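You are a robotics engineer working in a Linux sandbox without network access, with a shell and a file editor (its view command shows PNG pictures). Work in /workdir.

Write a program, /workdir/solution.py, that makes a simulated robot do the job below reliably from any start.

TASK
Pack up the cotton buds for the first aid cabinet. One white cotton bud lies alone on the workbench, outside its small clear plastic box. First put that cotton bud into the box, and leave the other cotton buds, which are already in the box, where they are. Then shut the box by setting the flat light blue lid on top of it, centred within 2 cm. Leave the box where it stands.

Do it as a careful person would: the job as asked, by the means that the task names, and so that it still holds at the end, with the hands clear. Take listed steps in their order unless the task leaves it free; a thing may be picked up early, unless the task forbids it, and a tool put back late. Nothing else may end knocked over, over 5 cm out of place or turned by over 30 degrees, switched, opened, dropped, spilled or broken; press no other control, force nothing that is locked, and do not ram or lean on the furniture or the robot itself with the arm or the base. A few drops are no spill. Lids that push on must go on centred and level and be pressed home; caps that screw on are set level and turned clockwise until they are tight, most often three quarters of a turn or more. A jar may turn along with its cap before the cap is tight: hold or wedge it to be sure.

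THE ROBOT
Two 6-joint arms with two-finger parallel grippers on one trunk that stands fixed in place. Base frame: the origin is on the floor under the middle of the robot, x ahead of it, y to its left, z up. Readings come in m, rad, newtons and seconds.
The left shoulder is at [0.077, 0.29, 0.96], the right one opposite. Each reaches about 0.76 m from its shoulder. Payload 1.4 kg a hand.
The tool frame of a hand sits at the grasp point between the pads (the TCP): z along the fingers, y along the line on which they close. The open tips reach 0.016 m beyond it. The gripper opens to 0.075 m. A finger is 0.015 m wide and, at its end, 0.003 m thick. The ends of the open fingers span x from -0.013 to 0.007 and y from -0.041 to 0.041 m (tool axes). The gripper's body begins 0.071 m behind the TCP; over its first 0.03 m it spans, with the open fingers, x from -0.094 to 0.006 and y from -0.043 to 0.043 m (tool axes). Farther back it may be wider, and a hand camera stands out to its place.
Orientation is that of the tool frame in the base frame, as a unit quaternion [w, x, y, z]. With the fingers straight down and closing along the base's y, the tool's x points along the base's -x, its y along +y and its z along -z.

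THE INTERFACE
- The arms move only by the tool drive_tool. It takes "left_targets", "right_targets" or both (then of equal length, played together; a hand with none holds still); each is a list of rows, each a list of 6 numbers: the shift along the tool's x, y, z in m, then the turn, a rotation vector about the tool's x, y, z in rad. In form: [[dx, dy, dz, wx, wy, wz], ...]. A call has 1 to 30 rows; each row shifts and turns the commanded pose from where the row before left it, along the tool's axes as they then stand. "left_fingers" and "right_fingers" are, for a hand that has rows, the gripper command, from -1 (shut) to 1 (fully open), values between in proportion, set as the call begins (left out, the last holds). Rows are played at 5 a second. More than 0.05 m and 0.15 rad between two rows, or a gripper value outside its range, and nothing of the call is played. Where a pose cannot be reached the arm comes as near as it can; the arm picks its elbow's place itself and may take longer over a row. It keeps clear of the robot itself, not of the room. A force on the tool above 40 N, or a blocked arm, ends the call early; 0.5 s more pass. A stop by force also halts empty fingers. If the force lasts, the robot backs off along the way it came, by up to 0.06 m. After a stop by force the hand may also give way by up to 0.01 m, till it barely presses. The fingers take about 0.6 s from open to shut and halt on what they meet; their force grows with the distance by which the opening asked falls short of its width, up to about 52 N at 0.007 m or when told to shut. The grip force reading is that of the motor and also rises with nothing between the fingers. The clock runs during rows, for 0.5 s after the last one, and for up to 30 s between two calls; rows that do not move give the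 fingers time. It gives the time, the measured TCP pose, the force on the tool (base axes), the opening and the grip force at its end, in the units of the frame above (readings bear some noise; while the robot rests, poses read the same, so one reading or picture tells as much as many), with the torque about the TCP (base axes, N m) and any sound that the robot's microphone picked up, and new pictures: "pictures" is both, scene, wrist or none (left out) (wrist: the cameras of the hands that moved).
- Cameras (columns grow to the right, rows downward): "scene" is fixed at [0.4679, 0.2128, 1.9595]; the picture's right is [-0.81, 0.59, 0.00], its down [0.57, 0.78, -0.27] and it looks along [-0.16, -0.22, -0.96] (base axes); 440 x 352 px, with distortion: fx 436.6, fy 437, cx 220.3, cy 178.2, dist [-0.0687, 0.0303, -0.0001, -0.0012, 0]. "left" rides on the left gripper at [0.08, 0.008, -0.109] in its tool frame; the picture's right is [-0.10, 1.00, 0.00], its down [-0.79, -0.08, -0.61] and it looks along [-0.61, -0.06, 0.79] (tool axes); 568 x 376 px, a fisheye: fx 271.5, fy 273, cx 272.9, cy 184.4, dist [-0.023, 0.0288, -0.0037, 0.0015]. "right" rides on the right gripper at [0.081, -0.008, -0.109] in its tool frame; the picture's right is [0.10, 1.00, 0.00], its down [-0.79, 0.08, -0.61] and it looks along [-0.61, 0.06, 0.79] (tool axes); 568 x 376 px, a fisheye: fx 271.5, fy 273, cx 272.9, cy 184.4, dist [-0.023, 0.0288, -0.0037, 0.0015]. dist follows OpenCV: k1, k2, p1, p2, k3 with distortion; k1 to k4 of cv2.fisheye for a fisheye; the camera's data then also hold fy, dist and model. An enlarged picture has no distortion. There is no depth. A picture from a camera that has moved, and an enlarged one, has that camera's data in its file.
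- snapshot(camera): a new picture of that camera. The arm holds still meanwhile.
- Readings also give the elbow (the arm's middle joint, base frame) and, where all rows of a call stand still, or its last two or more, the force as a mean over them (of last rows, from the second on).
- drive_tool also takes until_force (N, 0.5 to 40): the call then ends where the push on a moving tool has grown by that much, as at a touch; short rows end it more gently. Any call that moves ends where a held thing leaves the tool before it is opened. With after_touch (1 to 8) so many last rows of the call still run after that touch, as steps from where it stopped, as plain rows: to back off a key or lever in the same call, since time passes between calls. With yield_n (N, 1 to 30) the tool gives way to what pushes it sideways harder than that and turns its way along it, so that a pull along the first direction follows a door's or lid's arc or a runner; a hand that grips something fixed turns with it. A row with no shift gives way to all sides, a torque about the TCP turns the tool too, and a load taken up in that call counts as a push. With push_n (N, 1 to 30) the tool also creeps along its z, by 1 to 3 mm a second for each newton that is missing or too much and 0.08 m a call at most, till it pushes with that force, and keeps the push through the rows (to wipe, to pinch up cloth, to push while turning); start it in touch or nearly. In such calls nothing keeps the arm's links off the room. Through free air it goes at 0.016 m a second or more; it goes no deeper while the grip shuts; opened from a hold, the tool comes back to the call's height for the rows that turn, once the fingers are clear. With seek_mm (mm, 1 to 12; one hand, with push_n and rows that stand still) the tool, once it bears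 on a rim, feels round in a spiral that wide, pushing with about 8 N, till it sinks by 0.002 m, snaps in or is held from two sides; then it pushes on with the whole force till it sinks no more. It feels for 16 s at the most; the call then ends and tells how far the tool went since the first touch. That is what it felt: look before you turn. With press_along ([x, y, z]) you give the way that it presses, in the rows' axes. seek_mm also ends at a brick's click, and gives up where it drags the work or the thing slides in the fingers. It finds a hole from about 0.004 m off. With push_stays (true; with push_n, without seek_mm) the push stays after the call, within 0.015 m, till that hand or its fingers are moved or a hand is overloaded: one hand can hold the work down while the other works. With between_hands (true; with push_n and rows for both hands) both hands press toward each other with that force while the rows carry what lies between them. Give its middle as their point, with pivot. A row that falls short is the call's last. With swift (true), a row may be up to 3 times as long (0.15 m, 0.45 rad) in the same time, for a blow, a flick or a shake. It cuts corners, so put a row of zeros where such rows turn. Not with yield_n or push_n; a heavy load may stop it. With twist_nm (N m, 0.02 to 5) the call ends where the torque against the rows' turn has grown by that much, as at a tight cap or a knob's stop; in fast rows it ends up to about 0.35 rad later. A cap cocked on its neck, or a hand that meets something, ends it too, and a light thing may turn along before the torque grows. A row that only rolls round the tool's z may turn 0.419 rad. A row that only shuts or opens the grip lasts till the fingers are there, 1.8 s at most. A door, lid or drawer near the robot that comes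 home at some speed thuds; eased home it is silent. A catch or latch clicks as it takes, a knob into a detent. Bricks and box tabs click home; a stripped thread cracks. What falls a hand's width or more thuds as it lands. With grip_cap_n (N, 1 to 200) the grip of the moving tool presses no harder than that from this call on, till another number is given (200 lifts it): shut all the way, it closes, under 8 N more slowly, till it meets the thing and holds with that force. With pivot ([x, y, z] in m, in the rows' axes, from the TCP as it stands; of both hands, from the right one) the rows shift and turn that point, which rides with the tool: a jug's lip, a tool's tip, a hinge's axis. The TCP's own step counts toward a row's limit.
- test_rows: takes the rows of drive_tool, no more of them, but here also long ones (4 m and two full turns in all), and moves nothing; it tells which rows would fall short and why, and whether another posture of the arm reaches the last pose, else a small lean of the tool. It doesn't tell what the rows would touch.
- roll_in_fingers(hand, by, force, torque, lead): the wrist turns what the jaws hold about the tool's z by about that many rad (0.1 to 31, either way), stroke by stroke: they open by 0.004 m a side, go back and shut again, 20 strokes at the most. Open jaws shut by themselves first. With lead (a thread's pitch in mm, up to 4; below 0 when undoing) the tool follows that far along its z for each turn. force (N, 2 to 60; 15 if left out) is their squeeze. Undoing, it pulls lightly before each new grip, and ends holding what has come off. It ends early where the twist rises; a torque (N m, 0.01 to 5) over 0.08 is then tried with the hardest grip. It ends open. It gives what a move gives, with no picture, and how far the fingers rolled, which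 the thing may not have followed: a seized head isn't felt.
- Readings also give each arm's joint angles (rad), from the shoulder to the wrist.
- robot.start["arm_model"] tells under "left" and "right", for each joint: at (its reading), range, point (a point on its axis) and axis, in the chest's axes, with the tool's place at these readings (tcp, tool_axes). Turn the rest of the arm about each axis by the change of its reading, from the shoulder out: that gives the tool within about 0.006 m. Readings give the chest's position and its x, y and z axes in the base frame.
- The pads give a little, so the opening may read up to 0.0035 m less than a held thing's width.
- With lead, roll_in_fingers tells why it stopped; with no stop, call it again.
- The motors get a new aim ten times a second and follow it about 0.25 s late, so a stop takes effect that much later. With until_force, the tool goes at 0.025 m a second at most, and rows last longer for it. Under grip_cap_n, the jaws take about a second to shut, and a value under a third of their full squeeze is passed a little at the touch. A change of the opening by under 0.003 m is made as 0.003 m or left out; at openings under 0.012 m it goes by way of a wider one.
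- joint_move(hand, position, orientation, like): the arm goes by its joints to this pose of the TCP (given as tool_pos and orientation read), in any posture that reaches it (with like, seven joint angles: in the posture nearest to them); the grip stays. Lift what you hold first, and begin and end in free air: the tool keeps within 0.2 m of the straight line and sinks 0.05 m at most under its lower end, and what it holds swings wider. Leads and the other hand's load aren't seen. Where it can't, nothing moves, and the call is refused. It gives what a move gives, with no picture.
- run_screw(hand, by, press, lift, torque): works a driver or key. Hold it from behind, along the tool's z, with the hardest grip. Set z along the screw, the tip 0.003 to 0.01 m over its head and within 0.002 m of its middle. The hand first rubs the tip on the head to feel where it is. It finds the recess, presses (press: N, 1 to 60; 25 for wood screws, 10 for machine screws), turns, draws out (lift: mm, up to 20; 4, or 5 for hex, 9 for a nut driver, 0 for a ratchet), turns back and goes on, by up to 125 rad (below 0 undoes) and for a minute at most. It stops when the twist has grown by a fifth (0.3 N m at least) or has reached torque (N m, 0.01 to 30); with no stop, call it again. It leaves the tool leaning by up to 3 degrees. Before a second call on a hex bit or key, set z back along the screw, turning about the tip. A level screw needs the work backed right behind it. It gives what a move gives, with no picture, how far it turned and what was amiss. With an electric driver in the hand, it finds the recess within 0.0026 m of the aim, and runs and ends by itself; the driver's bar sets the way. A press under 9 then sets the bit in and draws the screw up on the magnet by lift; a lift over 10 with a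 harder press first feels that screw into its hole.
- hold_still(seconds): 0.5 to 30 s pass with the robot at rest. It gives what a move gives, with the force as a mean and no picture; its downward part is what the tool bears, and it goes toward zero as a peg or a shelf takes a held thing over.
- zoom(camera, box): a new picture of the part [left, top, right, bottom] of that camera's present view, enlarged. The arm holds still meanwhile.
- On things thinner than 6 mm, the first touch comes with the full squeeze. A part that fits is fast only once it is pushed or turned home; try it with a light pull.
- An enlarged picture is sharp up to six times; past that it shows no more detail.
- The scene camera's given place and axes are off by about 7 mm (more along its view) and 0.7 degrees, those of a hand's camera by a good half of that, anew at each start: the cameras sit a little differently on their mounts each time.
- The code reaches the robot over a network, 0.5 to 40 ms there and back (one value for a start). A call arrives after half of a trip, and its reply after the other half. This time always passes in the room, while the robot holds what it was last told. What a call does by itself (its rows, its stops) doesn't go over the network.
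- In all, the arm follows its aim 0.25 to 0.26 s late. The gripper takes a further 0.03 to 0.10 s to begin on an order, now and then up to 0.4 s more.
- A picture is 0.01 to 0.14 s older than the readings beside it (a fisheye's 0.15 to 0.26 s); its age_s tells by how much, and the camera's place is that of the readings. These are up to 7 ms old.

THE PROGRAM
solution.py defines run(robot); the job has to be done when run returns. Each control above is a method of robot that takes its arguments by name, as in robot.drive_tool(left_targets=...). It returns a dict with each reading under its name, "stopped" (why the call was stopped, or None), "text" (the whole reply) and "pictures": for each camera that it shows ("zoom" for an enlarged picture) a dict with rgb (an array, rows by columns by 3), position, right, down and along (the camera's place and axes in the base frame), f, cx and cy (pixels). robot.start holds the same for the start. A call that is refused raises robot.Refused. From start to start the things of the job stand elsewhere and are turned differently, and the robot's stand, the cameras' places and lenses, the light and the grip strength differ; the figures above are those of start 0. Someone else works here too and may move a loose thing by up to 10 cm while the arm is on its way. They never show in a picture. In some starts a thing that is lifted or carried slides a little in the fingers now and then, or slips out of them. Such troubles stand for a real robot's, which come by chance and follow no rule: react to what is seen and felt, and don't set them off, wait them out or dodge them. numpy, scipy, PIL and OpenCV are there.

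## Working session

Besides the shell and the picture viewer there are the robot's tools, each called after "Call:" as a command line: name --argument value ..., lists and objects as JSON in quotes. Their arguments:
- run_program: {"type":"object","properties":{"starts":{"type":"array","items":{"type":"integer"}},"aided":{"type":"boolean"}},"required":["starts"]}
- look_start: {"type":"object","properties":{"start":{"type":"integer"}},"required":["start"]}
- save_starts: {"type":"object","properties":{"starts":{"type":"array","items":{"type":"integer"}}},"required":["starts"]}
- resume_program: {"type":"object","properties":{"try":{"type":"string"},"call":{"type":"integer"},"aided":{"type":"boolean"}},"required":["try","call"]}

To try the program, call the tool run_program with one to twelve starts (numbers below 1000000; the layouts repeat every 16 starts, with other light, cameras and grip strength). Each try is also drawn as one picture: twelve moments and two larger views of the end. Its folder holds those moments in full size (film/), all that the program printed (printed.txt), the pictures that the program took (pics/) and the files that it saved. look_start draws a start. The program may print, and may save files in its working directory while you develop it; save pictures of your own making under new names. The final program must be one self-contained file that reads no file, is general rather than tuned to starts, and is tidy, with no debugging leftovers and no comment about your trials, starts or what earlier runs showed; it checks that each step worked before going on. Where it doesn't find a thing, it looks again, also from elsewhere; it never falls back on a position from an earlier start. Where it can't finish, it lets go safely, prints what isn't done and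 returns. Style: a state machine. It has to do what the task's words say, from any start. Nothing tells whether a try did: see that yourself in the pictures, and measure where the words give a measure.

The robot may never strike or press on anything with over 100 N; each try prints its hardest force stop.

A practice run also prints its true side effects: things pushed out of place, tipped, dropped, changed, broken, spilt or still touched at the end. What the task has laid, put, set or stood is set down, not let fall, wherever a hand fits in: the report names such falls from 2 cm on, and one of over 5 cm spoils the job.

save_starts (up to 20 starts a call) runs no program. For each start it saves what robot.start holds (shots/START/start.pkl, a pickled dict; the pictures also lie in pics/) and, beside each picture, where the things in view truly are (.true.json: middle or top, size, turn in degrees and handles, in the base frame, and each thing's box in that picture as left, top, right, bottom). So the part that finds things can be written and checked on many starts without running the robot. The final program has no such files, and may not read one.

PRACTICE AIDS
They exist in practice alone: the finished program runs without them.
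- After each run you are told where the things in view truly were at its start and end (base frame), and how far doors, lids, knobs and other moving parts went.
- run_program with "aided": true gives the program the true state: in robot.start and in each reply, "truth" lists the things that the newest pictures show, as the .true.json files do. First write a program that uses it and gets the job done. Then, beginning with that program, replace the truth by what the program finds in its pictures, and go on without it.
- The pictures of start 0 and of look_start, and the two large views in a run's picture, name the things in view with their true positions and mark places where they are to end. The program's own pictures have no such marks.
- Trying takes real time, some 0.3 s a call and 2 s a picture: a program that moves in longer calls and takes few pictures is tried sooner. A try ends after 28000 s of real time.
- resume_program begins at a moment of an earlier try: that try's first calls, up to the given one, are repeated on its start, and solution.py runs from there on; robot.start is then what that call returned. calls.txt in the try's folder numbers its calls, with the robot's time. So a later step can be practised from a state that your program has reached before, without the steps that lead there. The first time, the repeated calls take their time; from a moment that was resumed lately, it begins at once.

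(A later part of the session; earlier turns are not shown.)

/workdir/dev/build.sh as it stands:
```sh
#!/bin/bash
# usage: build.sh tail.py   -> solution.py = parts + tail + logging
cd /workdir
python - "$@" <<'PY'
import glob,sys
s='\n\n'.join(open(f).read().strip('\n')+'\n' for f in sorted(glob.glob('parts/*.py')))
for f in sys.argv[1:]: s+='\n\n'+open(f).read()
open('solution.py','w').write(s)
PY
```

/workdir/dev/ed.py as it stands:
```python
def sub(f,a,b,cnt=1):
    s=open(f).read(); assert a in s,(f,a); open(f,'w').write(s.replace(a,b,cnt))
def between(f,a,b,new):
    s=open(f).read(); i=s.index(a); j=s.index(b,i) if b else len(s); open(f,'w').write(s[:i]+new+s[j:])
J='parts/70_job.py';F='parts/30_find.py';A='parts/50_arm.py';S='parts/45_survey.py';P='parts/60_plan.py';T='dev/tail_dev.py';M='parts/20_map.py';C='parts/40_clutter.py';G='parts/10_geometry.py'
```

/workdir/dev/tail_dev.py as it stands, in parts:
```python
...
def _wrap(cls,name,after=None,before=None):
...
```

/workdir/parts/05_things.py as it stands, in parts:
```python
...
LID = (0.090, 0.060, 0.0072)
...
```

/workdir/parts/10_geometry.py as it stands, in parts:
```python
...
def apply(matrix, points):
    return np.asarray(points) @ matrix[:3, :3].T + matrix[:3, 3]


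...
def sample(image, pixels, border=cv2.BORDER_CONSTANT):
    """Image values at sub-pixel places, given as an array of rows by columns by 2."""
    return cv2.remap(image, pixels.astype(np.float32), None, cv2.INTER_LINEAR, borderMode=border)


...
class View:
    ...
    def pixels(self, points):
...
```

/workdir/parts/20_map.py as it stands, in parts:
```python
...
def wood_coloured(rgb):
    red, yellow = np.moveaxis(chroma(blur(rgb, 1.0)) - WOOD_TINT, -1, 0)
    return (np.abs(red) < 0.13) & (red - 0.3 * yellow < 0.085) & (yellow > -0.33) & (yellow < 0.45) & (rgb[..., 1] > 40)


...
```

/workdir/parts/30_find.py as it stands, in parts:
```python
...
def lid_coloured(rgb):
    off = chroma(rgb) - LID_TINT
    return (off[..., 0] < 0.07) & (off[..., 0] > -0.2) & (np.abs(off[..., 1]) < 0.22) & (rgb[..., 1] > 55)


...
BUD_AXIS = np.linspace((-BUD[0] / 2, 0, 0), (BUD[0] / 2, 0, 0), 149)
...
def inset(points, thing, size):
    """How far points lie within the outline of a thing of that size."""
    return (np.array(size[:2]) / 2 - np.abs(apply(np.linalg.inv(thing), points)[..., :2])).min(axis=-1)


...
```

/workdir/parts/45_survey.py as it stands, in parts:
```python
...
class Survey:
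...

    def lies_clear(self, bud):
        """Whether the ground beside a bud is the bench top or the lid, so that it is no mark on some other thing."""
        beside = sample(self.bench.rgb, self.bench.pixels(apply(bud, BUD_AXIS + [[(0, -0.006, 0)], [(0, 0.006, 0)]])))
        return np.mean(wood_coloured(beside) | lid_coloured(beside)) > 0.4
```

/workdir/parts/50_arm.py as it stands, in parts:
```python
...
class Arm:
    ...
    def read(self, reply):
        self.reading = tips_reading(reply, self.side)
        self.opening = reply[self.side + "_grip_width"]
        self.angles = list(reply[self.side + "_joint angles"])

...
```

```bash
cd /workdir; cat dev/tail_dev.py dev/tail_drop.py dev/t30.py dev/sum.py dev/sv.py dev/load.py
```

```text
# ---- development logging only
import pickle as _pickle, traceback as _tb, time as _time
np.set_printoptions(precision=2,suppress=True,linewidth=200)
_out=None;_log=[];_now=[0,0]
def _fmt(d): return np.round(np.r_[d[:3]*1000,np.degrees(d[3:])],2)
def _p(T): return None if T is None else _fmt(np.r_[T[:3,3],turn_vector(T[:3,:3])])
def _say(*a): print('[%d %.0fs]'%tuple(_now),*a,file=_out,flush=True)
def _note(tag,data): _log.append(("note",{"tag":tag},data))
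class _Logged:
    def __init__(s, robot):
        s._r = robot; s.start = robot.start; s.Refused = robot.Refused; _log.append(("start", {}, robot.start))
    def __getattr__(s, name):
        def call(**kw):
            _now[0]+=1
            r = getattr(s._r, name)(**kw); _log.append((name, kw, r)); _now[1]=r.get('time',_now[1])
            if r.get('stopped') or 'out of reach' in r['text']: _say('STOPPED',r['stopped'])
            for k in r:
                if 'sound' in k or 'heard' in k: _say('SOUND',r[k])
            return r
        return call
def _wrap(cls,name,after=None,before=None):
    f=getattr(cls,name) if cls else globals()[name]
    def g(*a,**k):
        b=before(*a,**k) if before else None
        r=f(*a,**k)
        if after: after(r,b,*a,**k)
        return r
    g.__name__=name
    setattr(cls,name,g) if cls else globals().__setitem__(name,g)
for _n in 'survey look_around decide pick_bud carry_bud lay_bud pick_lid carry_lid hook_lid shut_lid release_lid recover give_up report'.split():
    if hasattr(Job,_n): _wrap(Job,_n,before=lambda s,_n=_n:_say('==',_n))
_wrap(Job,'decide',before=lambda s:_say('  h',s.seen.height,'lid',_p(s.seen.lid),'box',_p(s.seen.box),'row %.1f'%(s.seen.row*1e3),'boxed',[round(float(apply(np.linalg.inv(s.seen.box),b[:3,3])[1])*1e3,1) for b in s.seen.boxed],'loose',[_p(b) for b in s.seen.loose]))
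_match=[0]
_wrap(BenchMap,'refine',lambda r,b,*a:_match.__setitem__(0,r))
_wrap(Arm,'locate',lambda _,b,s,r,bench,**k:(_say('  look %.2f'%_match[0],'off',_fmt(s.offset),'d',_fmt(s.offset-b),'z %.1f'%((s.pose[2,3]-bench.height)*1e3),'w',s.opening),_note('view',(r.pose,r.gains,s.pose))),lambda s,*a,**k:s.offset.copy())
_wrap(Arm,'find_tips',lambda r,b,s:_say('  tips',r,_fmt(difference(s.mount,s.nominal)) if r else ''))
_wrap(Arm,'glide',lambda r,b,s,goal,**k:(_say('  glide',_fmt(difference(goal,b[0])),'err',_fmt(difference(s.pose,goal))),_note('glide',(s.side,b[1],s.aim(goal),s.reading,b[2],k))),lambda s,*a,**k:(s.pose,s.reading,s.leads.copy()))
_wrap(None,'choose_grip',lambda r,b,*a:_say('  grip',r[0].side,'yaw %.0f -> %.0f'%(np.degrees(yaw_of(r[1])),np.degrees(yaw_of(r[2]))),'lean %.0f slide %.0f'%(np.degrees(np.arcsin(-r[3][2,0])),r[3][0,3]*1e3),'cpu %.1f'%(_time.process_time()-b)),lambda *a:_time.process_time())
_wrap(None,'choose_way',lambda r,b,arm,c,goal,load=None:_say('  way',_fmt(difference(r[0],nudged(arm.pose,difference(goal,arm.pose)/2)))))
_wrap(None,'fit_white',lambda r,b,v,f,p,sh,al,ac:ac and (al!=2 or ac!=1) and _say('  white %.2f'%r[1],len(p),_fmt(np.r_[(np.linalg.inv(f)@r[0])[:3,3],0,0,yaw_of(np.linalg.inv(f)@r[0])])[[0,1,5]]))
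_wrap(None,'fit_lid',lambda r,b,v,l,*a:_say('  lid',_p(r[0]),'d',_fmt(difference(r[0],l)),r[1]))
_wrap(Job,'check_lid',lambda r,b,s,v:_say('  lid-goal',_p(np.linalg.inv(s.goal)@s.arm.pose@s.held)))
def _truth(name):
    for n,k,r in reversed(_log):
        if n=='snapshot' and 'truth' in r:
            t=r['truth'];t=t if isinstance(t,list) else t['things']
            return [x for x in t if x['name']==name]
    return []
def _rel(s,name):
    me=((s.arm.pose@s.held)[:3,3]-s.box[:3,3])*1e3-(0,0,LID[2]*500*('lid' in name))
    b,t=_truth('cotton bud box'),_truth(name)
    if b and t:
        t=max(t,key=lambda x:x['centre'][2]);tr=(np.array(t['centre'])-[*b[0]['centre'][:2],0.78])*1e3
        if np.abs(me[:2]).max()<20: _say('  REL',name[-3:],'me',me,'true',tr,'bias',me-tr,'tilt',t['tilt'],'box',b[0]['centre'],b[0]['yaw'],b[0]['tilt'])
_wrap(Job,'check_lid',lambda r,b,s,v:_rel(s,'cotton bud box lid'))
_wrap(Job,'check_bud',lambda r,b,s,v,**k:_rel(s,'cotton bud'))
_wrap(None,'fit_rim',lambda r,b,v,box,reach:(_say('  rim',_p(np.linalg.inv(box)@r)[[0,1,5]],_p(r)[[0,1,5]]),_note('rim',(dict(v.__dict__),box,reach))))
_wrap(None,'box_stands',lambda r,b,*a:_say('  stands',r))
_wrap(Trouble,'__init__',before=lambda s,*a:_say('TROUBLE',*a))
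_run = run
def run(robot):
    global _out
    _out=open('out.txt','w')
    try: _run(_Logged(robot))
    finally: _pickle.dump(_log, open("log.pkl", "wb"))

_DROPS={(457,7):('bud',0.125),(469,-6):('bud',0.05),(541,116):('bud',0.022),(523,99):('lid',0.03),(490,68):('lid',0.06),(453,-1):('lid',0.008)}
_pending=[None];_armed=[None]
def _arm_drop(s,what):
    if _pending[0] is None:
        t=s.robot.start['truth'];t=t if isinstance(t,list) else t['things']
        c=[x for x in t if x['name']=='cotton bud box lid'][0]['centre']
        _pending[0]=_DROPS.get((round(c[0]*1000),round(c[1]*1000)),False)
    if _pending[0] and _pending[0][0]==what: _armed[0]=_pending[0][1];_pending[0]=False
_wrap(Job,'lay_bud',before=lambda s:_arm_drop(s,'bud'))
_wrap(Job,'carry_lid',before=lambda s:_arm_drop(s,'lid'))
_move=Arm.move
def _dropping(s,*goals,**k):
    if _armed[0] is None: return _move(s,*goals,**k)
    d,_armed[0]=_armed[0],None
    way=[s.pose]
    for g in goals: way+=straight(way[-1],g,0.002,0.05)
    n=[i for i,p in enumerate(way) if apart(p,way[-1])<=d][0]
    _move(s,*(way[:n:10]+[way[n]]),**k)
    s.robot.drive_tool(**{s.side+'_targets':[[0]*6]*3,s.side+'_fingers':2*(s.opening+0.012)/0.075-1})
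    s.grip(0)
    raise Trouble('DROPPED on purpose')
Arm.move=_dropping
"""replays every scene survey of the logged runs through the present code"""
exec(open('dev/load.py').read())
def surveys(L):
    calls=[(n,k,d) for n,k,d in L if n in('snapshot','zoom') and k['camera']=='scene'];out=[]
    for c in calls:
        if c[0]=='snapshot': out.append([])
        out[-1].append(c)
    return out
class R:
    def __init__(s,calls): s.calls=calls
    def snapshot(s,**k): return s.calls[0][2]
    def zoom(s,camera,box): return min(s.calls[1:],key=lambda c:np.abs(np.subtract(c[1]['box'],box)).sum())[2]
if __name__=='__main__':
  for run in sorted(sum((glob.glob('runs/'+a) for a in sys.argv[2:]),[])):
    L=pickle.load(open(run+'/log.pkl','rb'));h=None;o=[]
    for calls in surveys(L)[:int(sys.argv[1])]:
        s=Survey(R(calls),h);h=s.height
        o.append('%d/%.0f %s'%(len(s.boxed),s.row*1e3,[[int(x) for x in np.r_[b[:2,3]*1e3,(b[2,3]-h)*1e3]] for b in s.loose]))
    print(run[5:],' | '.join(o),flush=True)
import sys,glob,re,os,pickle,numpy as np
for d in sorted(sum((glob.glob('/workdir/runs/%s_*'%a) for a in sys.argv[1:]),[]),key=os.path.getmtime):
    if not os.path.exists(d+'/out.txt'): print(d,'no log');continue
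    L=open(d+'/out.txt').read().splitlines()
    st=[l.split('== ')[1] for l in L if '== ' in l]
    short={'survey':'S','decide':'','look_around':'LA','pick_bud':'pb','carry_bud':'','lay_bud':'lb','pick_lid':'pl','carry_lid':'c','hook_lid':'h','shut_lid':'sh','release_lid':'r','recover':'REC','report':'end'}
    looks=[float(l.split('look ')[1][:4]) for l in L if '  look ' in l]
    sh=[np.array(l.rsplit('[',1)[1].rstrip(']').split(),float) for l in L if '  lid [' in l]
    wh=[float(l.split('white ')[1][:4]) for l in L if '  white ' in l and ' 960 ' not in l and ' 2535 ' not in l]
    print(os.path.basename(d),L[-1].split(']')[0][1:],' '.join(filter(None,(short.get(s,s) for s in st))),'| look>=%.2f'%min(looks or [0]),'lidmin %.2f'%min([s.min() for s in sh] or [0]),'box',wh)
    print('    ',' | '.join(re.sub(r'\s+',' ',l.split('] ',1)[1]).replace(' cpu',';').split(';')[0].strip() for l in L if '  grip' in l or '  rim' in l))
    for l in L:
        if 'TROUBLE' in l or 'STOPPED' in l or 'SOUND' in l: print('    ',l[:200])
    rel=[l for l in L if 'REL lid' in l];i=[k for k,l in enumerate(L) if '== shut_lid' in l]
    if i: print('     draws',[re.sub(r'\s+',' ',l.split('true ')[1].split(' bias')[0]) for l in L[i[-1]:] if 'REL lid' in l] or sum('  glide' in l for l in L[i[-1]:]))
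"""surveys of a run with the truth beside them"""
import sys,pickle,re,numpy as np
run=sys.argv[1];lo=int(sys.argv[2]) if len(sys.argv)>2 else 0;hi=int(sys.argv[3]) if len(sys.argv)>3 else 9999
L=pickle.load(open('runs/'+run+'/log.pkl','rb'));n=-1;ev=[]
for name,k,d in L:
    if name!='note': n+=1
    if name=='snapshot' and k['camera']=='scene' and 'truth' in d:
        t=d['truth'];t=t if isinstance(t,list) else t['things']
        f=lambda x:'%s y%.0f t%s'%([int(round(c*1000)) for c in x['centre']],x.get('yaw',0),x.get('tilt'))
        buds=[x for x in t if x['name']=='cotton bud' and abs(x['centre'][2]-0.784)>0.0005]
        ev.append((n-.5,'TRUE '+'; '.join(x['name'][-4:]+' '+f(x) for x in buds+[x for x in t if x['name'] in('cotton bud box','cotton bud box lid','bandage roll')])))
for l in open('runs/'+run+'/out.txt'):
    if re.search(sys.argv[4] if len(sys.argv)>4 else r'  h |TROUBLE|== look_a|  grip|white',l):
        l=re.sub(r'\s+',' ',l).replace('array(','').replace('[ ','[');l=re.sub(r'(\.\d)\d+',r'\1',l) if '  white' not in l and ' white' not in l else l
        ev.append((int(l[1:].split()[0]),l[:260]))
for n,l in sorted(ev,key=lambda e:e[0]):
    if lo<=n<=hi: print(l)
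import glob,sys,pickle,json,time
for f in sorted(glob.glob('/workdir/parts/*.py')): exec(compile(open(f).read(),f,'exec'))
sys.path.insert(0,'/workdir/dev')
from mont import mont
np.set_printoptions(precision=2, suppress=True, linewidth=170)
def bgr(x): return np.clip(x,0,255).astype(np.uint8)[...,::-1].copy()
def fmt(d): return np.r_[d[:3]*1000,np.degrees(d[3:])]
def plot(ys,title='',lo=None,hi=None,w=400,h=190,xs=None):
    ys=np.atleast_2d(ys); lo=ys.min() if lo is None else lo; hi=ys.max() if hi is None else hi
    im=np.full((h,w,3),255,np.uint8); Y=lambda y:(h-5-(np.asarray(y)-lo)/(hi-lo)*(h-10))
    cv2.line(im,(0,int(Y(0))),(w,int(Y(0))),(200,200,200)); cv2.line(im,(w//2,0),(w//2,h),(200,200,200))
    for y,c in zip(ys,[(200,0,0),(0,0,220),(0,150,0),(0,150,200),(150,0,150),(0,0,0)]):
        cv2.polylines(im,[np.int32(np.c_[np.linspace(0,w,len(y)),Y(y)])],False,c,1,cv2.LINE_AA)
    cv2.putText(im,title,(4,14),0,0.45,(0,0,0),1); cv2.rectangle(im,(0,0),(w-1,h-1),(0,0,0)); return im
def mk(d):
    v=View.__new__(View); v.__dict__.update(d); return v
```

```bash
cd /workdir; python - <<'EOF'
exec(open('dev/ed.py').read())
between(S,'    def lies_clear(self, bud):',None,'''    def lies_clear(self, bud):
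        """Whether a bud has the bench top or the lid beside it, and so is no mark on another thing, nor the lid's edge."""
        if self.lid is not None and np.abs(inset(apply(bud, BUD_AXIS[20:-20]), self.lid, LID)).max() < 0.004:
            return False
        beside = sample(self.bench.rgb, self.bench.pixels(apply(bud, BUD_AXIS + [[(0, -0.006, 0)], [(0, 0.006, 0)]])))
        return np.mean(wood_coloured(beside) | lid_coloured(beside)) > 0.4
''')
sub('dev/tail_drop.py',"_wrap(Job,'lay_bud'","_wrap(Job,'carry_bud'")
EOF
(python dev/t30.py 1 '013_*' '014_*' > /tmp/a.txt &  python dev/t30.py 9 '016_*' > /tmp/b.txt; python dev/t30.py 1 '015_*' >> /tmp/b.txt; wait); cat /tmp/a.txt /tmp/b.txt
```

```text
013_start0 7/42 [[406, 93, 2]]
013_start4 7/42 [[427, 138, 2]]
013_start7 7/42 [[380, 90, 2]]
013_start8 6/42 [[420, 107, 2]]
014_start1 7/42 [[359, 99, 2]]
014_start10 7/42 [[394, 108, 2]]
014_start11 7/42 [[417, 109, 2]]
014_start2 7/42 [[420, 106, 2]]
014_start3 7/42 [[407, 153, 2]]
014_start5 7/42 [[404, 149, 2]]
014_start6 7/42 [[416, 93, 2]]
014_start9 5/36 [[411, 120, 2]]
016_start0 7/42 [[406, 93, 2]] | 7/42 [[485, 83, 2]] | 7/42 [[426, -72, 20]] | 7/42 [[426, -72, 20]] | 0/0 []
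016_start12 7/42 [[425, 146, 2]] | 7/42 [[437, 220, 2]] | 6/42 [] | 7/42 [] | 7/42 [[716, 430, 2]] | 7/42 [] | 6/42 [[430, -45, 19]] | 6/42 [[430, -45, 19]] | 7/42 [[429, -45, 19]]
016_start13 7/42 [[413, 102, 2]] | 8/42 [] | 0/0 [] | 8/42 [] | 8/42 [] | 0/0 []
016_start14 7/42 [[379, 112, 2]] | 8/42 [] | 0/0 [] | 8/42 [] | 0/0 [] | 0/0 [] | 0/0 [] | 0/0 [] | 0/0 []
016_start15 7/42 [[409, 86, 2]] | 7/42 [[415, -7, 9]] | 7/42 [[415, -7, 9]] | 7/42 [[415, -7, 9]] | 7/42 [[415, -7, 9]] | 7/42 [[415, -5, 9]] | 7/42 [[415, -5, 9]] | 7/42 [[413, -7, 9]] | 7/42 [[413, -7, 9]]
016_start5 7/42 [[404, 149, 2]] | 8/42 [] | 0/0 [[413, -123, 2]]
016_start6 7/42 [[416, 93, 2]] | 8/42 [] | 0/0 []
016_start7 7/42 [[380, 90, 2]] | 8/42 [] | 0/0 [] | 8/42 [] | 0/0 []
015_start101 7/42 [[409, 152, 2]]
015_start102 7/42 [[414, 94, 2]]
015_start103 5/37 [[365, 112, 2]]
015_start104 7/42 [[419, 105, 2]]
015_start105 4/18 [[425, 106, 2]]
015_start106 0/0 [[410, 101, 2]]
015_start107 7/42 [[416, 97, 2]]
015_start108 7/42 [[425, 151, 2]]
015_start109 7/42 [[422, 112, 2]]
015_start110 7/42 [[353, 106, 2]]
015_start111 7/42 [[419, 98, 2]]
015_start112 7/42 [[428, 93, 2]]
```

```bash
cd /workdir; dev/build.sh dev/tail_dev.py dev/tail_drop.py; python -c "
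import ast;ast.parse(open('solution.py').read());print('ok')"; grep -n "carry_bud" solution.py; ls runs | tail -5
```

```text
ok
1158:        return self.carry_bud
1160:    def carry_bud(self):
1469:for _n in 'survey look_around decide pick_bud carry_bud lay_bud pick_lid carry_lid hook_lid shut_lid release_lid recover give_up report'.split():
1516:_wrap(Job,'carry_bud',before=lambda s:_arm_drop(s,'bud'))
016_start14
016_start15
016_start5
016_start6
016_start7
```

Call:
run_program --starts '[15,0,12,13,14,7]' --aided true

```text
start 15: the program ran to its end; ended at 582 s after 559 calls; force stops 0; side effects: none; picture: runs/017_start15/film.png
truly, at the start (base frame, m): cotton bud middle [0.42, 0.1, 0.782], turned -60.0 degrees; cotton bud box middle [0.43, -0.12, 0.791], turned -90.0 degrees; cotton bud box lid middle [0.457, 0.007, 0.784], turned 0.0 degrees; cotton bud middle [0.409, -0.12, 0.784], turned -90.0 degrees; cotton bud middle [0.415, -0.122, 0.784], turned -90.0 degrees; cotton bud middle [0.421, -0.118, 0.784], turned -90.0 degrees; cotton bud middle [0.433, -0.121, 0.784], turned -90.0 degrees; cotton bud middle [0.439, -0.118, 0.784], turned -90.0 degrees; cotton bud middle [0.445, -0.122, 0.784], turned -90.0 degrees; cotton bud middle [0.451, -0.119, 0.784], turned -90.0 degrees; bandage roll middle [0.54, -0.135, 0.805]; bandage roll middle [0.53, -0.06, 0.805]; spare shelf middle [0.43, 0.63, 0.789], turned -89.0 degrees; wax tin middle [0.52, 0.3, 0.797], turned -90.0 degrees; lid middle [0.65, -0.08, 0.87], turned -90.0 degrees; pill bottle middle [0.65, -0.08, 0.828], turned -90.0 degrees
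truly, at the end (base frame, m): cotton bud middle [0.429, -0.123, 0.784], turned -88.0 degrees; cotton bud box middle [0.43, -0.124, 0.791], turned -88.0 degrees; cotton bud box lid middle [0.457, 0.007, 0.784], turned 0.0 degrees; spare shelf middle [0.43, 0.63, 0.789], turned -89.0 degrees; wax tin middle [0.52, 0.3, 0.797], turned -90.0 degrees; wax applicator middle [0.49, 0.17, 0.807], turned -90.0 degrees; cotton bud middle [0.408, -0.124, 0.784], turned -89.0 degrees; cotton bud middle [0.413, -0.126, 0.784], turned -89.0 degrees; cotton bud middle [0.418, -0.122, 0.784], turned -89.0 degrees; hinge middle [0.652, 0.526, 0.783], turned -80.0 degrees; cotton bud middle [0.439, -0.123, 0.784], turned -88.0 degrees
Trouble: DROPPED on purpose
Trouble: the cotton bud is not in the fingers as it should be
Trouble: the lone cotton bud is not to be seen
Trouble: the lone cotton bud is not to be seen
Trouble: the lone cotton bud is not to be seen
Trouble: the lone cotton bud is not to be seen
Trouble: the lone cotton bud is not to be seen
Trouble: the lone cotton bud is not to be seen
Trouble: the lone cotton bud is not to be seen
Trouble: the lone cotton bud is not to be seen
Trouble: the lone cotton bud is not to be seen
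Trouble: the lone cotton bud is not to be seen
Not done: the lone cotton bud is not in the box.
Not done: the lid does not shut the box.

start 0: the program ran to its end; ended at 197 s after 185 calls; force stops 0; side effects: none; picture: runs/017_start0/film.png
truly, at the start (base frame, m): cotton bud middle [0.42, 0.1, 0.782], turned -60.0 degrees; cotton bud box middle [0.43, -0.12, 0.791], turned -90.0 degrees; cotton bud box lid middle [0.469, -0.006, 0.784], turned 0.0 degrees; wax applicator middle [0.49, 0.17, 0.807], turned -90.0 degrees; cotton bud middle [0.409, -0.12, 0.784], turned -90.0 degrees; cotton bud middle [0.415, -0.122, 0.784], turned -90.0 degrees; cotton bud middle [0.421, -0.118, 0.784], turned -90.0 degrees; cotton bud middle [0.433, -0.121, 0.784], turned -90.0 degrees; cotton bud middle [0.439, -0.118, 0.784], turned -90.0 degrees; cotton bud middle [0.445, -0.122, 0.784], turned -90.0 degrees; cotton bud middle [0.451, -0.119, 0.784], turned -90.0 degrees; wax tin middle [0.52, 0.3, 0.797], turned -90.0 degrees; bandage roll middle [0.53, -0.06, 0.805]; bandage roll middle [0.54, -0.135, 0.805]; box of gauze pads middle [0.65, 0.11, 0.832], turned -96.0 degrees; box of gauze pads middle [0.67, 0.22, 0.832], turned -82.0 degrees
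truly, at the end (base frame, m): cotton bud middle [0.422, -0.12, 0.784], turned -91.0 degrees; cotton bud box middle [0.425, -0.121, 0.791], turned -91.0 degrees; cotton bud box lid middle [0.425, -0.121, 0.8], turned -91.0 degrees; spare shelf middle [0.43, 0.63, 0.789], turned -89.0 degrees; wax tin middle [0.52, 0.3, 0.797], turned -90.0 degrees; wax applicator middle [0.49, 0.17, 0.807], turned -90.0 degrees; cotton bud middle [0.401, -0.12, 0.784], turned -91.0 degrees; cotton bud middle [0.406, -0.121, 0.784], turned -91.0 degrees; hinge middle [0.652, 0.526, 0.783], turned -80.0 degrees
Trouble: DROPPED on purpose
Done: the cotton bud is in the box and the lid is on.

start 12: the program ran to its end; ended at 249 s after 229 calls; force stops 0; side effects: none; picture: runs/017_start12/film.png
truly, at the start (base frame, m): cotton bud middle [0.42, 0.15, 0.782], turned -60.0 degrees; cotton bud box middle [0.43, -0.07, 0.791], turned -90.0 degrees; cotton bud box lid middle [0.541, 0.116, 0.784], turned 0.0 degrees; wax applicator middle [0.49, 0.22, 0.807], turned -90.0 degrees; cotton bud middle [0.409, -0.07, 0.784], turned -90.0 degrees; cotton bud middle [0.415, -0.072, 0.784], turned -90.0 degrees; cotton bud middle [0.421, -0.068, 0.784], turned -90.0 degrees; cotton bud middle [0.433, -0.071, 0.784], turned -90.0 degrees; cotton bud middle [0.439, -0.068, 0.784], turned -90.0 degrees; cotton bud middle [0.445, -0.072, 0.784], turned -90.0 degrees; cotton bud middle [0.451, -0.069, 0.784], turned -90.0 degrees; bandage roll middle [0.53, -0.01, 0.805]; wax tin middle [0.52, 0.35, 0.797], turned -90.0 degrees; bandage roll middle [0.54, -0.085, 0.805]; box of gauze pads middle [0.65, 0.16, 0.832], turned -96.0 degrees; lid middle [0.65,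 -0.03, 0.87], turned -90.0 degrees
truly, at the end (base frame, m): cotton bud middle [0.425, -0.074, 0.784], turned -91.0 degrees; cotton bud box middle [0.428, -0.076, 0.791], turned -91.0 degrees; cotton bud box lid middle [0.427, -0.075, 0.8], turned -91.0 degrees; spare shelf middle [0.43, 0.68, 0.789], turned -89.0 degrees; wax tin middle [0.52, 0.35, 0.797], turned -90.0 degrees; wax applicator middle [0.49, 0.22, 0.807], turned -90.0 degrees; brass screw middle [0.651, 0.414, 0.786], turned 176.0 degrees; brass screw middle [0.657, 0.441, 0.786], turned 67.0 degrees; brass screw middle [0.658, 0.47, 0.786], turned -42.0 degrees
Trouble: DROPPED on purpose
Trouble: the lid does not go down over the box
Done: the cotton bud is in the box and the lid is on.

start 13: the program ran to its end; ended at 241 s after 214 calls; force stops 0; side effects: none; picture: runs/017_start13/film.png
truly, at the start (base frame, m): cotton bud middle [0.42, 0.1, 0.782], turned -60.0 degrees; cotton bud box middle [0.43, -0.12, 0.791], turned -90.0 degrees; cotton bud box lid middle [0.523, 0.099, 0.784], turned 0.0 degrees; cotton bud middle [0.409, -0.12, 0.784], turned -90.0 degrees; cotton bud middle [0.415, -0.122, 0.784], turned -90.0 degrees; cotton bud middle [0.421, -0.118, 0.784], turned -90.0 degrees; cotton bud middle [0.433, -0.121, 0.784], turned -90.0 degrees; cotton bud middle [0.439, -0.118, 0.784], turned -90.0 degrees; cotton bud middle [0.445, -0.122, 0.784], turned -90.0 degrees; cotton bud middle [0.451, -0.119, 0.784], turned -90.0 degrees; wax applicator middle [0.49, 0.17, 0.807], turned -90.0 degrees; bandage roll middle [0.53, -0.06, 0.805]; bandage roll middle [0.54, -0.135, 0.805]; wax tin middle [0.52, 0.3, 0.797], turned -90.0 degrees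; lid middle [0.65, -0.08, 0.87], turned -90.0 degrees; pill bottle middle [0.65, -0.08, 0.828], turned -90.0 degrees
truly, at the end (base frame, m): cotton bud middle [0.423, -0.117, 0.784], turned -90.0 degrees; cotton bud box middle [0.427, -0.119, 0.791], turned -90.0 degrees; cotton bud box lid middle [0.427, -0.118, 0.8], turned 90.0 degrees; spare shelf middle [0.43, 0.63, 0.789], turned -89.0 degrees; wax tin middle [0.52, 0.3, 0.797], turned -90.0 degrees; wax applicator middle [0.49, 0.17, 0.807], turned -90.0 degrees; cotton bud middle [0.406, -0.118, 0.784], turned -90.0 degrees; cotton bud middle [0.412, -0.12, 0.784], turned -90.0 degrees; cotton bud middle [0.418, -0.117, 0.784], turned -90.0 degrees; cotton bud middle [0.43, -0.119, 0.784], turned -90.0 degrees; cotton bud middle [0.442, -0.121, 0.784], turned -90.0 degrees; cotton bud middle [0.436, -0.117, 0.784], turned -90.0 degrees; hinge middle [0.652, 0.526, 0.783], turned -80.0 degrees
Trouble: the lid is not where it should be
Trouble: DROPPED on purpose
Done: the cotton bud is in the box and the lid is on.

start 14: the program ran to its end; ended at 226 s after 208 calls; force stops 0; side effects: none; picture: runs/017_start14/film.png
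truly, at the start (base frame, m): cotton bud middle [0.37, 0.1, 0.782], turned -60.0 degrees; cotton bud box middle [0.38, -0.12, 0.791], turned -90.0 degrees; cotton bud box lid middle [0.49, 0.068, 0.784], turned 0.0 degrees; cotton bud middle [0.359, -0.12, 0.784], turned -90.0 degrees; cotton bud middle [0.365, -0.122, 0.784], turned -90.0 degrees; cotton bud middle [0.371, -0.118, 0.784], turned -90.0 degrees; cotton bud middle [0.383, -0.121, 0.784], turned -90.0 degrees; cotton bud middle [0.389, -0.118, 0.784], turned -90.0 degrees; cotton bud middle [0.395, -0.122, 0.784], turned -90.0 degrees; cotton bud middle [0.401, -0.119, 0.784], turned -90.0 degrees; bandage roll middle [0.49, -0.135, 0.805]; bandage roll middle [0.48, -0.06, 0.805]; spare shelf middle [0.38, 0.63, 0.789], turned -89.0 degrees; lid middle [0.6, -0.08, 0.87], turned -90.0 degrees; wax tin middle [0.47, 0.3, 0.797], turned -90.0 degrees; pill bottle middle [0.6, -0.08, 0.828], turned -90.0 degrees
truly, at the end (base frame, m): cotton bud middle [0.372, -0.121, 0.784], turned -90.0 degrees; cotton bud box middle [0.376, -0.121, 0.791], turned -90.0 degrees; cotton bud box lid middle [0.375, -0.121, 0.8], turned 90.0 degrees; spare shelf middle [0.38, 0.63, 0.789], turned -89.0 degrees; wax tin middle [0.47, 0.3, 0.797], turned -90.0 degrees; hinge middle [0.602, 0.526, 0.783], turned -80.0 degrees; wax applicator middle [0.44, 0.17, 0.807], turned -90.0 degrees; cotton bud middle [0.367, -0.119, 0.784], turned -90.0 degrees; cotton bud middle [0.385, -0.12, 0.784], turned -90.0 degrees; cotton bud middle [0.397, -0.12, 0.784], turned -90.0 degrees; screw tin middle [0.62, 0.39, 0.79], turned -98.0 degrees; hinge middle [0.6, 0.616, 0.783], turned -90.0 degrees; bandage roll middle [0.49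, -0.135, 0.805]
Trouble: the lid is not where it should be
Trouble: DROPPED on purpose
Done: the cotton bud is in the box and the lid is on.

start 7: the program ran to its end; ended at 263 s after 237 calls; force stops 0; side effects: none; picture: runs/017_start7/film.png
truly, at the start (base frame, m): cotton bud middle [0.37, 0.1, 0.782], turned -60.0 degrees; cotton bud box middle [0.38, -0.12, 0.791], turned -90.0 degrees; cotton bud box lid middle [0.453, -0.001, 0.784], turned 0.0 degrees; cotton bud middle [0.359, -0.12, 0.784], turned -90.0 degrees; cotton bud middle [0.365, -0.122, 0.784], turned -90.0 degrees; cotton bud middle [0.371, -0.118, 0.784], turned -90.0 degrees; cotton bud middle [0.383, -0.121, 0.784], turned -90.0 degrees; cotton bud middle [0.389, -0.118, 0.784], turned -90.0 degrees; cotton bud middle [0.395, -0.122, 0.784], turned -90.0 degrees; cotton bud middle [0.401, -0.119, 0.784], turned -90.0 degrees; wax applicator middle [0.44, 0.17, 0.807], turned -90.0 degrees; bandage roll middle [0.49, -0.135, 0.805]; bandage roll middle [0.48, -0.06, 0.805]; wax tin middle [0.47, 0.3, 0.797], turned -90.0 degrees; box of gauze pads middle [0.6, 0.11, 0.832], turned -96.0 degrees; lid middle [0.6, -0.08, 0.87], turned -90.0 degrees
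truly, at the end (base frame, m): cotton bud middle [0.371, -0.122, 0.784], turned -90.0 degrees; cotton bud box middle [0.375, -0.122, 0.791], turned -90.0 degrees; cotton bud box lid middle [0.374, -0.123, 0.8], turned -90.0 degrees; spare shelf middle [0.38, 0.63, 0.789], turned -89.0 degrees; wax tin middle [0.47, 0.3, 0.797], turned -90.0 degrees; wax applicator middle [0.44, 0.17, 0.807], turned -90.0 degrees; hinge middle [0.602, 0.526, 0.783], turned -80.0 degrees; screw tin middle [0.62, 0.39, 0.79], turned -98.0 degrees; hinge middle [0.6, 0.616, 0.783], turned -90.0 degrees; cotton bud middle [0.351, -0.122, 0.784], turned -90.0 degrees; cotton bud middle [0.359, -0.12, 0.784], turned -90.0 degrees; cotton bud middle [0.383, -0.123, 0.784], turned -88.0 degrees; cotton bud middle [0.388, -0.12, 0.784], turned -88.0 degrees; cotton bud middle [0.397, -0.121, 0.784], turned -89.0 degrees
Trouble: DROPPED on purpose
Done: the cotton bud is in the box and the lid is on.
```

```bash
cd /workdir; python dev/sum.py 017 | cut -c1-260; python dev/sv.py 017_start15 0 170
```

```text
017_start0 185 197s S pb REC S pb lb S LA pl c h sh r S end | look>=0.60 lidmin 0.80 box []
     rim [ 0.2 -0.4 -0. ] [ 414.85 -127.64 89.35] | grip left yaw -61 -> -91 lean 25 slide 0 | rim [ 0.2 -0.4 -0. ] [ 414.85 -127.62 89.34] | grip left yaw -87 -> -91 lean 30 slide 0 | rim [-0.61 -0.79 -1.03] [ 411.36 -126.21 88.48] | rim [-1. -0.19 -0.69] [ 4
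     [35 37s] TROUBLE DROPPED on purpose
     draws ['[ 1. 0. 29.]', '[ 0. 0. 20.]']
017_start14 208 226s S pb lb S pl REC S pl c REC S pl REC S pl c h sh r S end | look>=0.60 lidmin 0.00 box []
     rim [ 0.6 0. -0. ] [ 391.63 -106.54 90.45] | grip left yaw -59 -> -90 lean 20 slide 0 | rim [ 0.4 0. -0. ] [ 391.63 -106.73 90.44] | grip left yaw 0 -> -90 lean 35 slide 16 | rim [ 0.4 -0. -0. ] [ 391.63 -106.77 90.43] | grip left yaw 3 -> -90 lean 25 sli
     [68 68s] TROUBLE the lid is not where it should be
     [101 112s] TROUBLE DROPPED on purpose
     draws ['[ 0. 1. 30.]', '[-1. 0. 23.]']
017_start13 214 241s S pb lb S pl REC S pl c REC S pl REC S pl c h sh r S end | look>=0.65 lidmin 0.00 box []
     rim [ 0.4 -0.2 -0. ] [ 424.5 -118.48 90.21] | grip left yaw -60 -> -90 lean 25 slide 0 | rim [ 0. -0.4 -0. ] [ 424.69 -118.49 90.22] | grip left yaw 0 -> -90 lean 35 slide 32 | rim [-0. -0.4 -0. ] [ 424.7 -118.46 90.21] | grip left yaw -8 -> -90 lean 30 s
     [75 76s] TROUBLE the lid is not where it should be
     [106 117s] TROUBLE DROPPED on purpose
     draws ['[ 0. 0. 31.]', '[ 0. 1. 21.]']
017_start7 237 262s S pb lb S LA pl c REC S pl REC S LA pl c h sh r S end | look>=0.66 lidmin 0.00 box []
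     rim [ 0.2 -0.2 -0. ] [ 389.74 -130.82 89.81] | grip left yaw -60 -> -90 lean 25 slide 0 | rim [-0.02 -1. -1.03] [ 387.48 -130.94 89.45] | rim [-0.81 -1. -0.34] [ 388.37 -130.61 89.42] | rim [-0.81 -1. -0.34] [ 388.03 -130.84 89.49] | grip left yaw -0 -> -
     [113 131s] TROUBLE DROPPED on purpose
     draws ['[ 1. 1. 30.]', '[-1. -1. 20.]']
017_start12 229 249s S pb REC S pb lb S pl c h sh REC S pl c h sh r S end | look>=0.68 lidmin 0.87 box []
     rim [ 0. -0.6 -0. ] [436.22 -74.09 90.02] | grip left yaw -60 -> -90 lean 25 slide 0 | rim [ 0. -0.6 -0. ] [436.22 -74.11 90.02] | grip left yaw -89 -> -90 lean 30 slide 0 | rim [-0.2 -0.8 -0. ] [436.96 -74.2 89.66] | grip left yaw 0 -> -90 lean 30 slide 
     [35 37s] TROUBLE DROPPED on purpose
     [150 163s] TROUBLE the lid does not go down over the box
     draws ['[ 3. 3. 28.]', '[ 0. 1. 29.]', '[-1. 1. 22.]']
017_start15 559 582s S pb REC S pb lb S LA pb REC S LA REC S LA REC S LA REC S LA REC S LA REC S LA REC S LA REC S LA REC S LA REC S LA give_up end | look>=0.60 lidmin 1.00 box []
     rim [ 0.2 -0.2 -0. ] [ 420.65 -135.43 90.2 ] | grip left yaw -60 -> -90 lean 30 slide 0 | rim [ 0.2 -0.2 -0. ] [ 420.65 -135.45 90.19] | grip left yaw -78 -> -90 lean 30 slide 0 | rim [-0.08 -5.19 1.38] [ 412.29 -135.51 90.4 ] | rim [-2. -0.22 1.38] [ 408
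     [35 42s] TROUBLE DROPPED on purpose
     [149 173s] TROUBLE the cotton bud is not in the fingers as it should be
     [197 225s] TROUBLE the lone cotton bud is not to be seen
     [237 264s] TROUBLE the lone cotton bud is not to be seen
     [277 304s] TROUBLE the lone cotton bud is not to be seen
     [317 344s] TROUBLE the lone cotton bud is not to be seen
     [357 384s] TROUBLE the lone cotton bud is not to be seen
     [397 422s] TROUBLE the lone cotton bud is not to be seen
     [437 462s] TROUBLE the lone cotton bud is not to be seen
     [477 500s] TROUBLE the lone cotton bud is not to be seen
     [517 539s] TROUBLE the lone cotton bud is not to be seen
     [557 578s] TROUBLE the lone cotton bud is not to be seen
TRUE  bud [420, 100, 782] y-60 t0;  box [430, -120, 791] y-90 t0;  lid [457, 7, 784] y0 t0
[15 5s] h 0.7 lid [446.8 -7.2 771.0 -0. 0. 0.0] box [420.6 -135.4 763.8 0. 0. 90.2 ] row 42.2 boxed [21.3, 15.3, 9.2, -2.8, -8.8, -14.8, -20.9] loose [[409.9, 86.2, 766.1, 0. , 0. , -60.0])] 
[15 5s] grip left yaw -60 -> -90 lean 30 slide 0 cpu 0.3 
[21 14s] white 0.84 2535 [1.44 -0.23 -0.41] 
[24 25s] white 0.94 2535 [-0.42 -0.26 0.48] 
[28 30s] white 0.93 960 [-2. 0.42 0.36] 
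[32 36s] white 0.95 960 [0.15 -0.68 -0.58] 
[35 42s] TROUBLE DROPPED on purpose 
TRUE  bud [397, 6, 782] y-78 t0;  box [430, -120, 791] y-90 t0;  lid [457, 7, 784] y0 t0
[57 59s] h 0.7 lid [447.1 -7.3 770.4 -0. 0. 0.0] box [420.6 -135.4 763.8 0. 0. 90.1] row 42.2 boxed [21.3, 15.3, 9.2, -2.8, -8.8, -14.8, -20.9] loose [[387.2, -8.6, 766.1, 0. , 0. , -78.0])] 
[57 59s] grip left yaw -78 -> -90 lean 30 slide 0 cpu 0.3 
[60 68s] white 0.93 2535 [1.72 -0.54 -0.26] 
[63 71s] white 0.94 2535 [-0.66 -0.08 -0.13] 
[67 76s] white 0.96 960 [-1.3 0.32 0.78] 
[71 82s] white 0.95 960 [-1.12 -0.58 -0.19] 
[79 92s] white 0.75 960 [-1.09 -0.2 -1.18] 
[82 95s] white 0.95 960 [-0.28 0.16 0.21] 
[85 97s] white 0.96 960 [-0.46 -0.17 -0.44] 
TRUE  box [430, -120, 791] y-90 t0;  lid [457, 7, 784] y0 t0
[100 107s] == look_around 
[127 144s] h 0.7 lid [447.1 -7.3 770.3 -0. 0. 0.0] box [412.2 -135.5 763.8 0. 0. 90.4 ] row 21.4 boxed [-5.5, 6.2, 15.9, -17.1, -26.7, 11.0, -21.8] loose [[444.4, -135.5, 766.1, 0. , 0. , -87.5])] 
[127 144s] grip left yaw -88 -> -90 lean 35 slide 0 cpu 0.2 
[132 153s] white 0.82 2535 [3.38 -1.58 -0.36] 
[135 157s] white 0.76 2535 [-0.88 0.05 0.3 ] 
[145 167s] white 0.88 960 [0.33 0.86 -0.36] 
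[149 173s] white 0.52 960 [9.95 2.05 -1.91] 
[149 173s] TROUBLE the cotton bud is not in the fingers as it should be 
TRUE  box [430, -124, 791] y-88 t0;  lid [457, 7, 784] y0 t0
[170 189s] == look_around 
```

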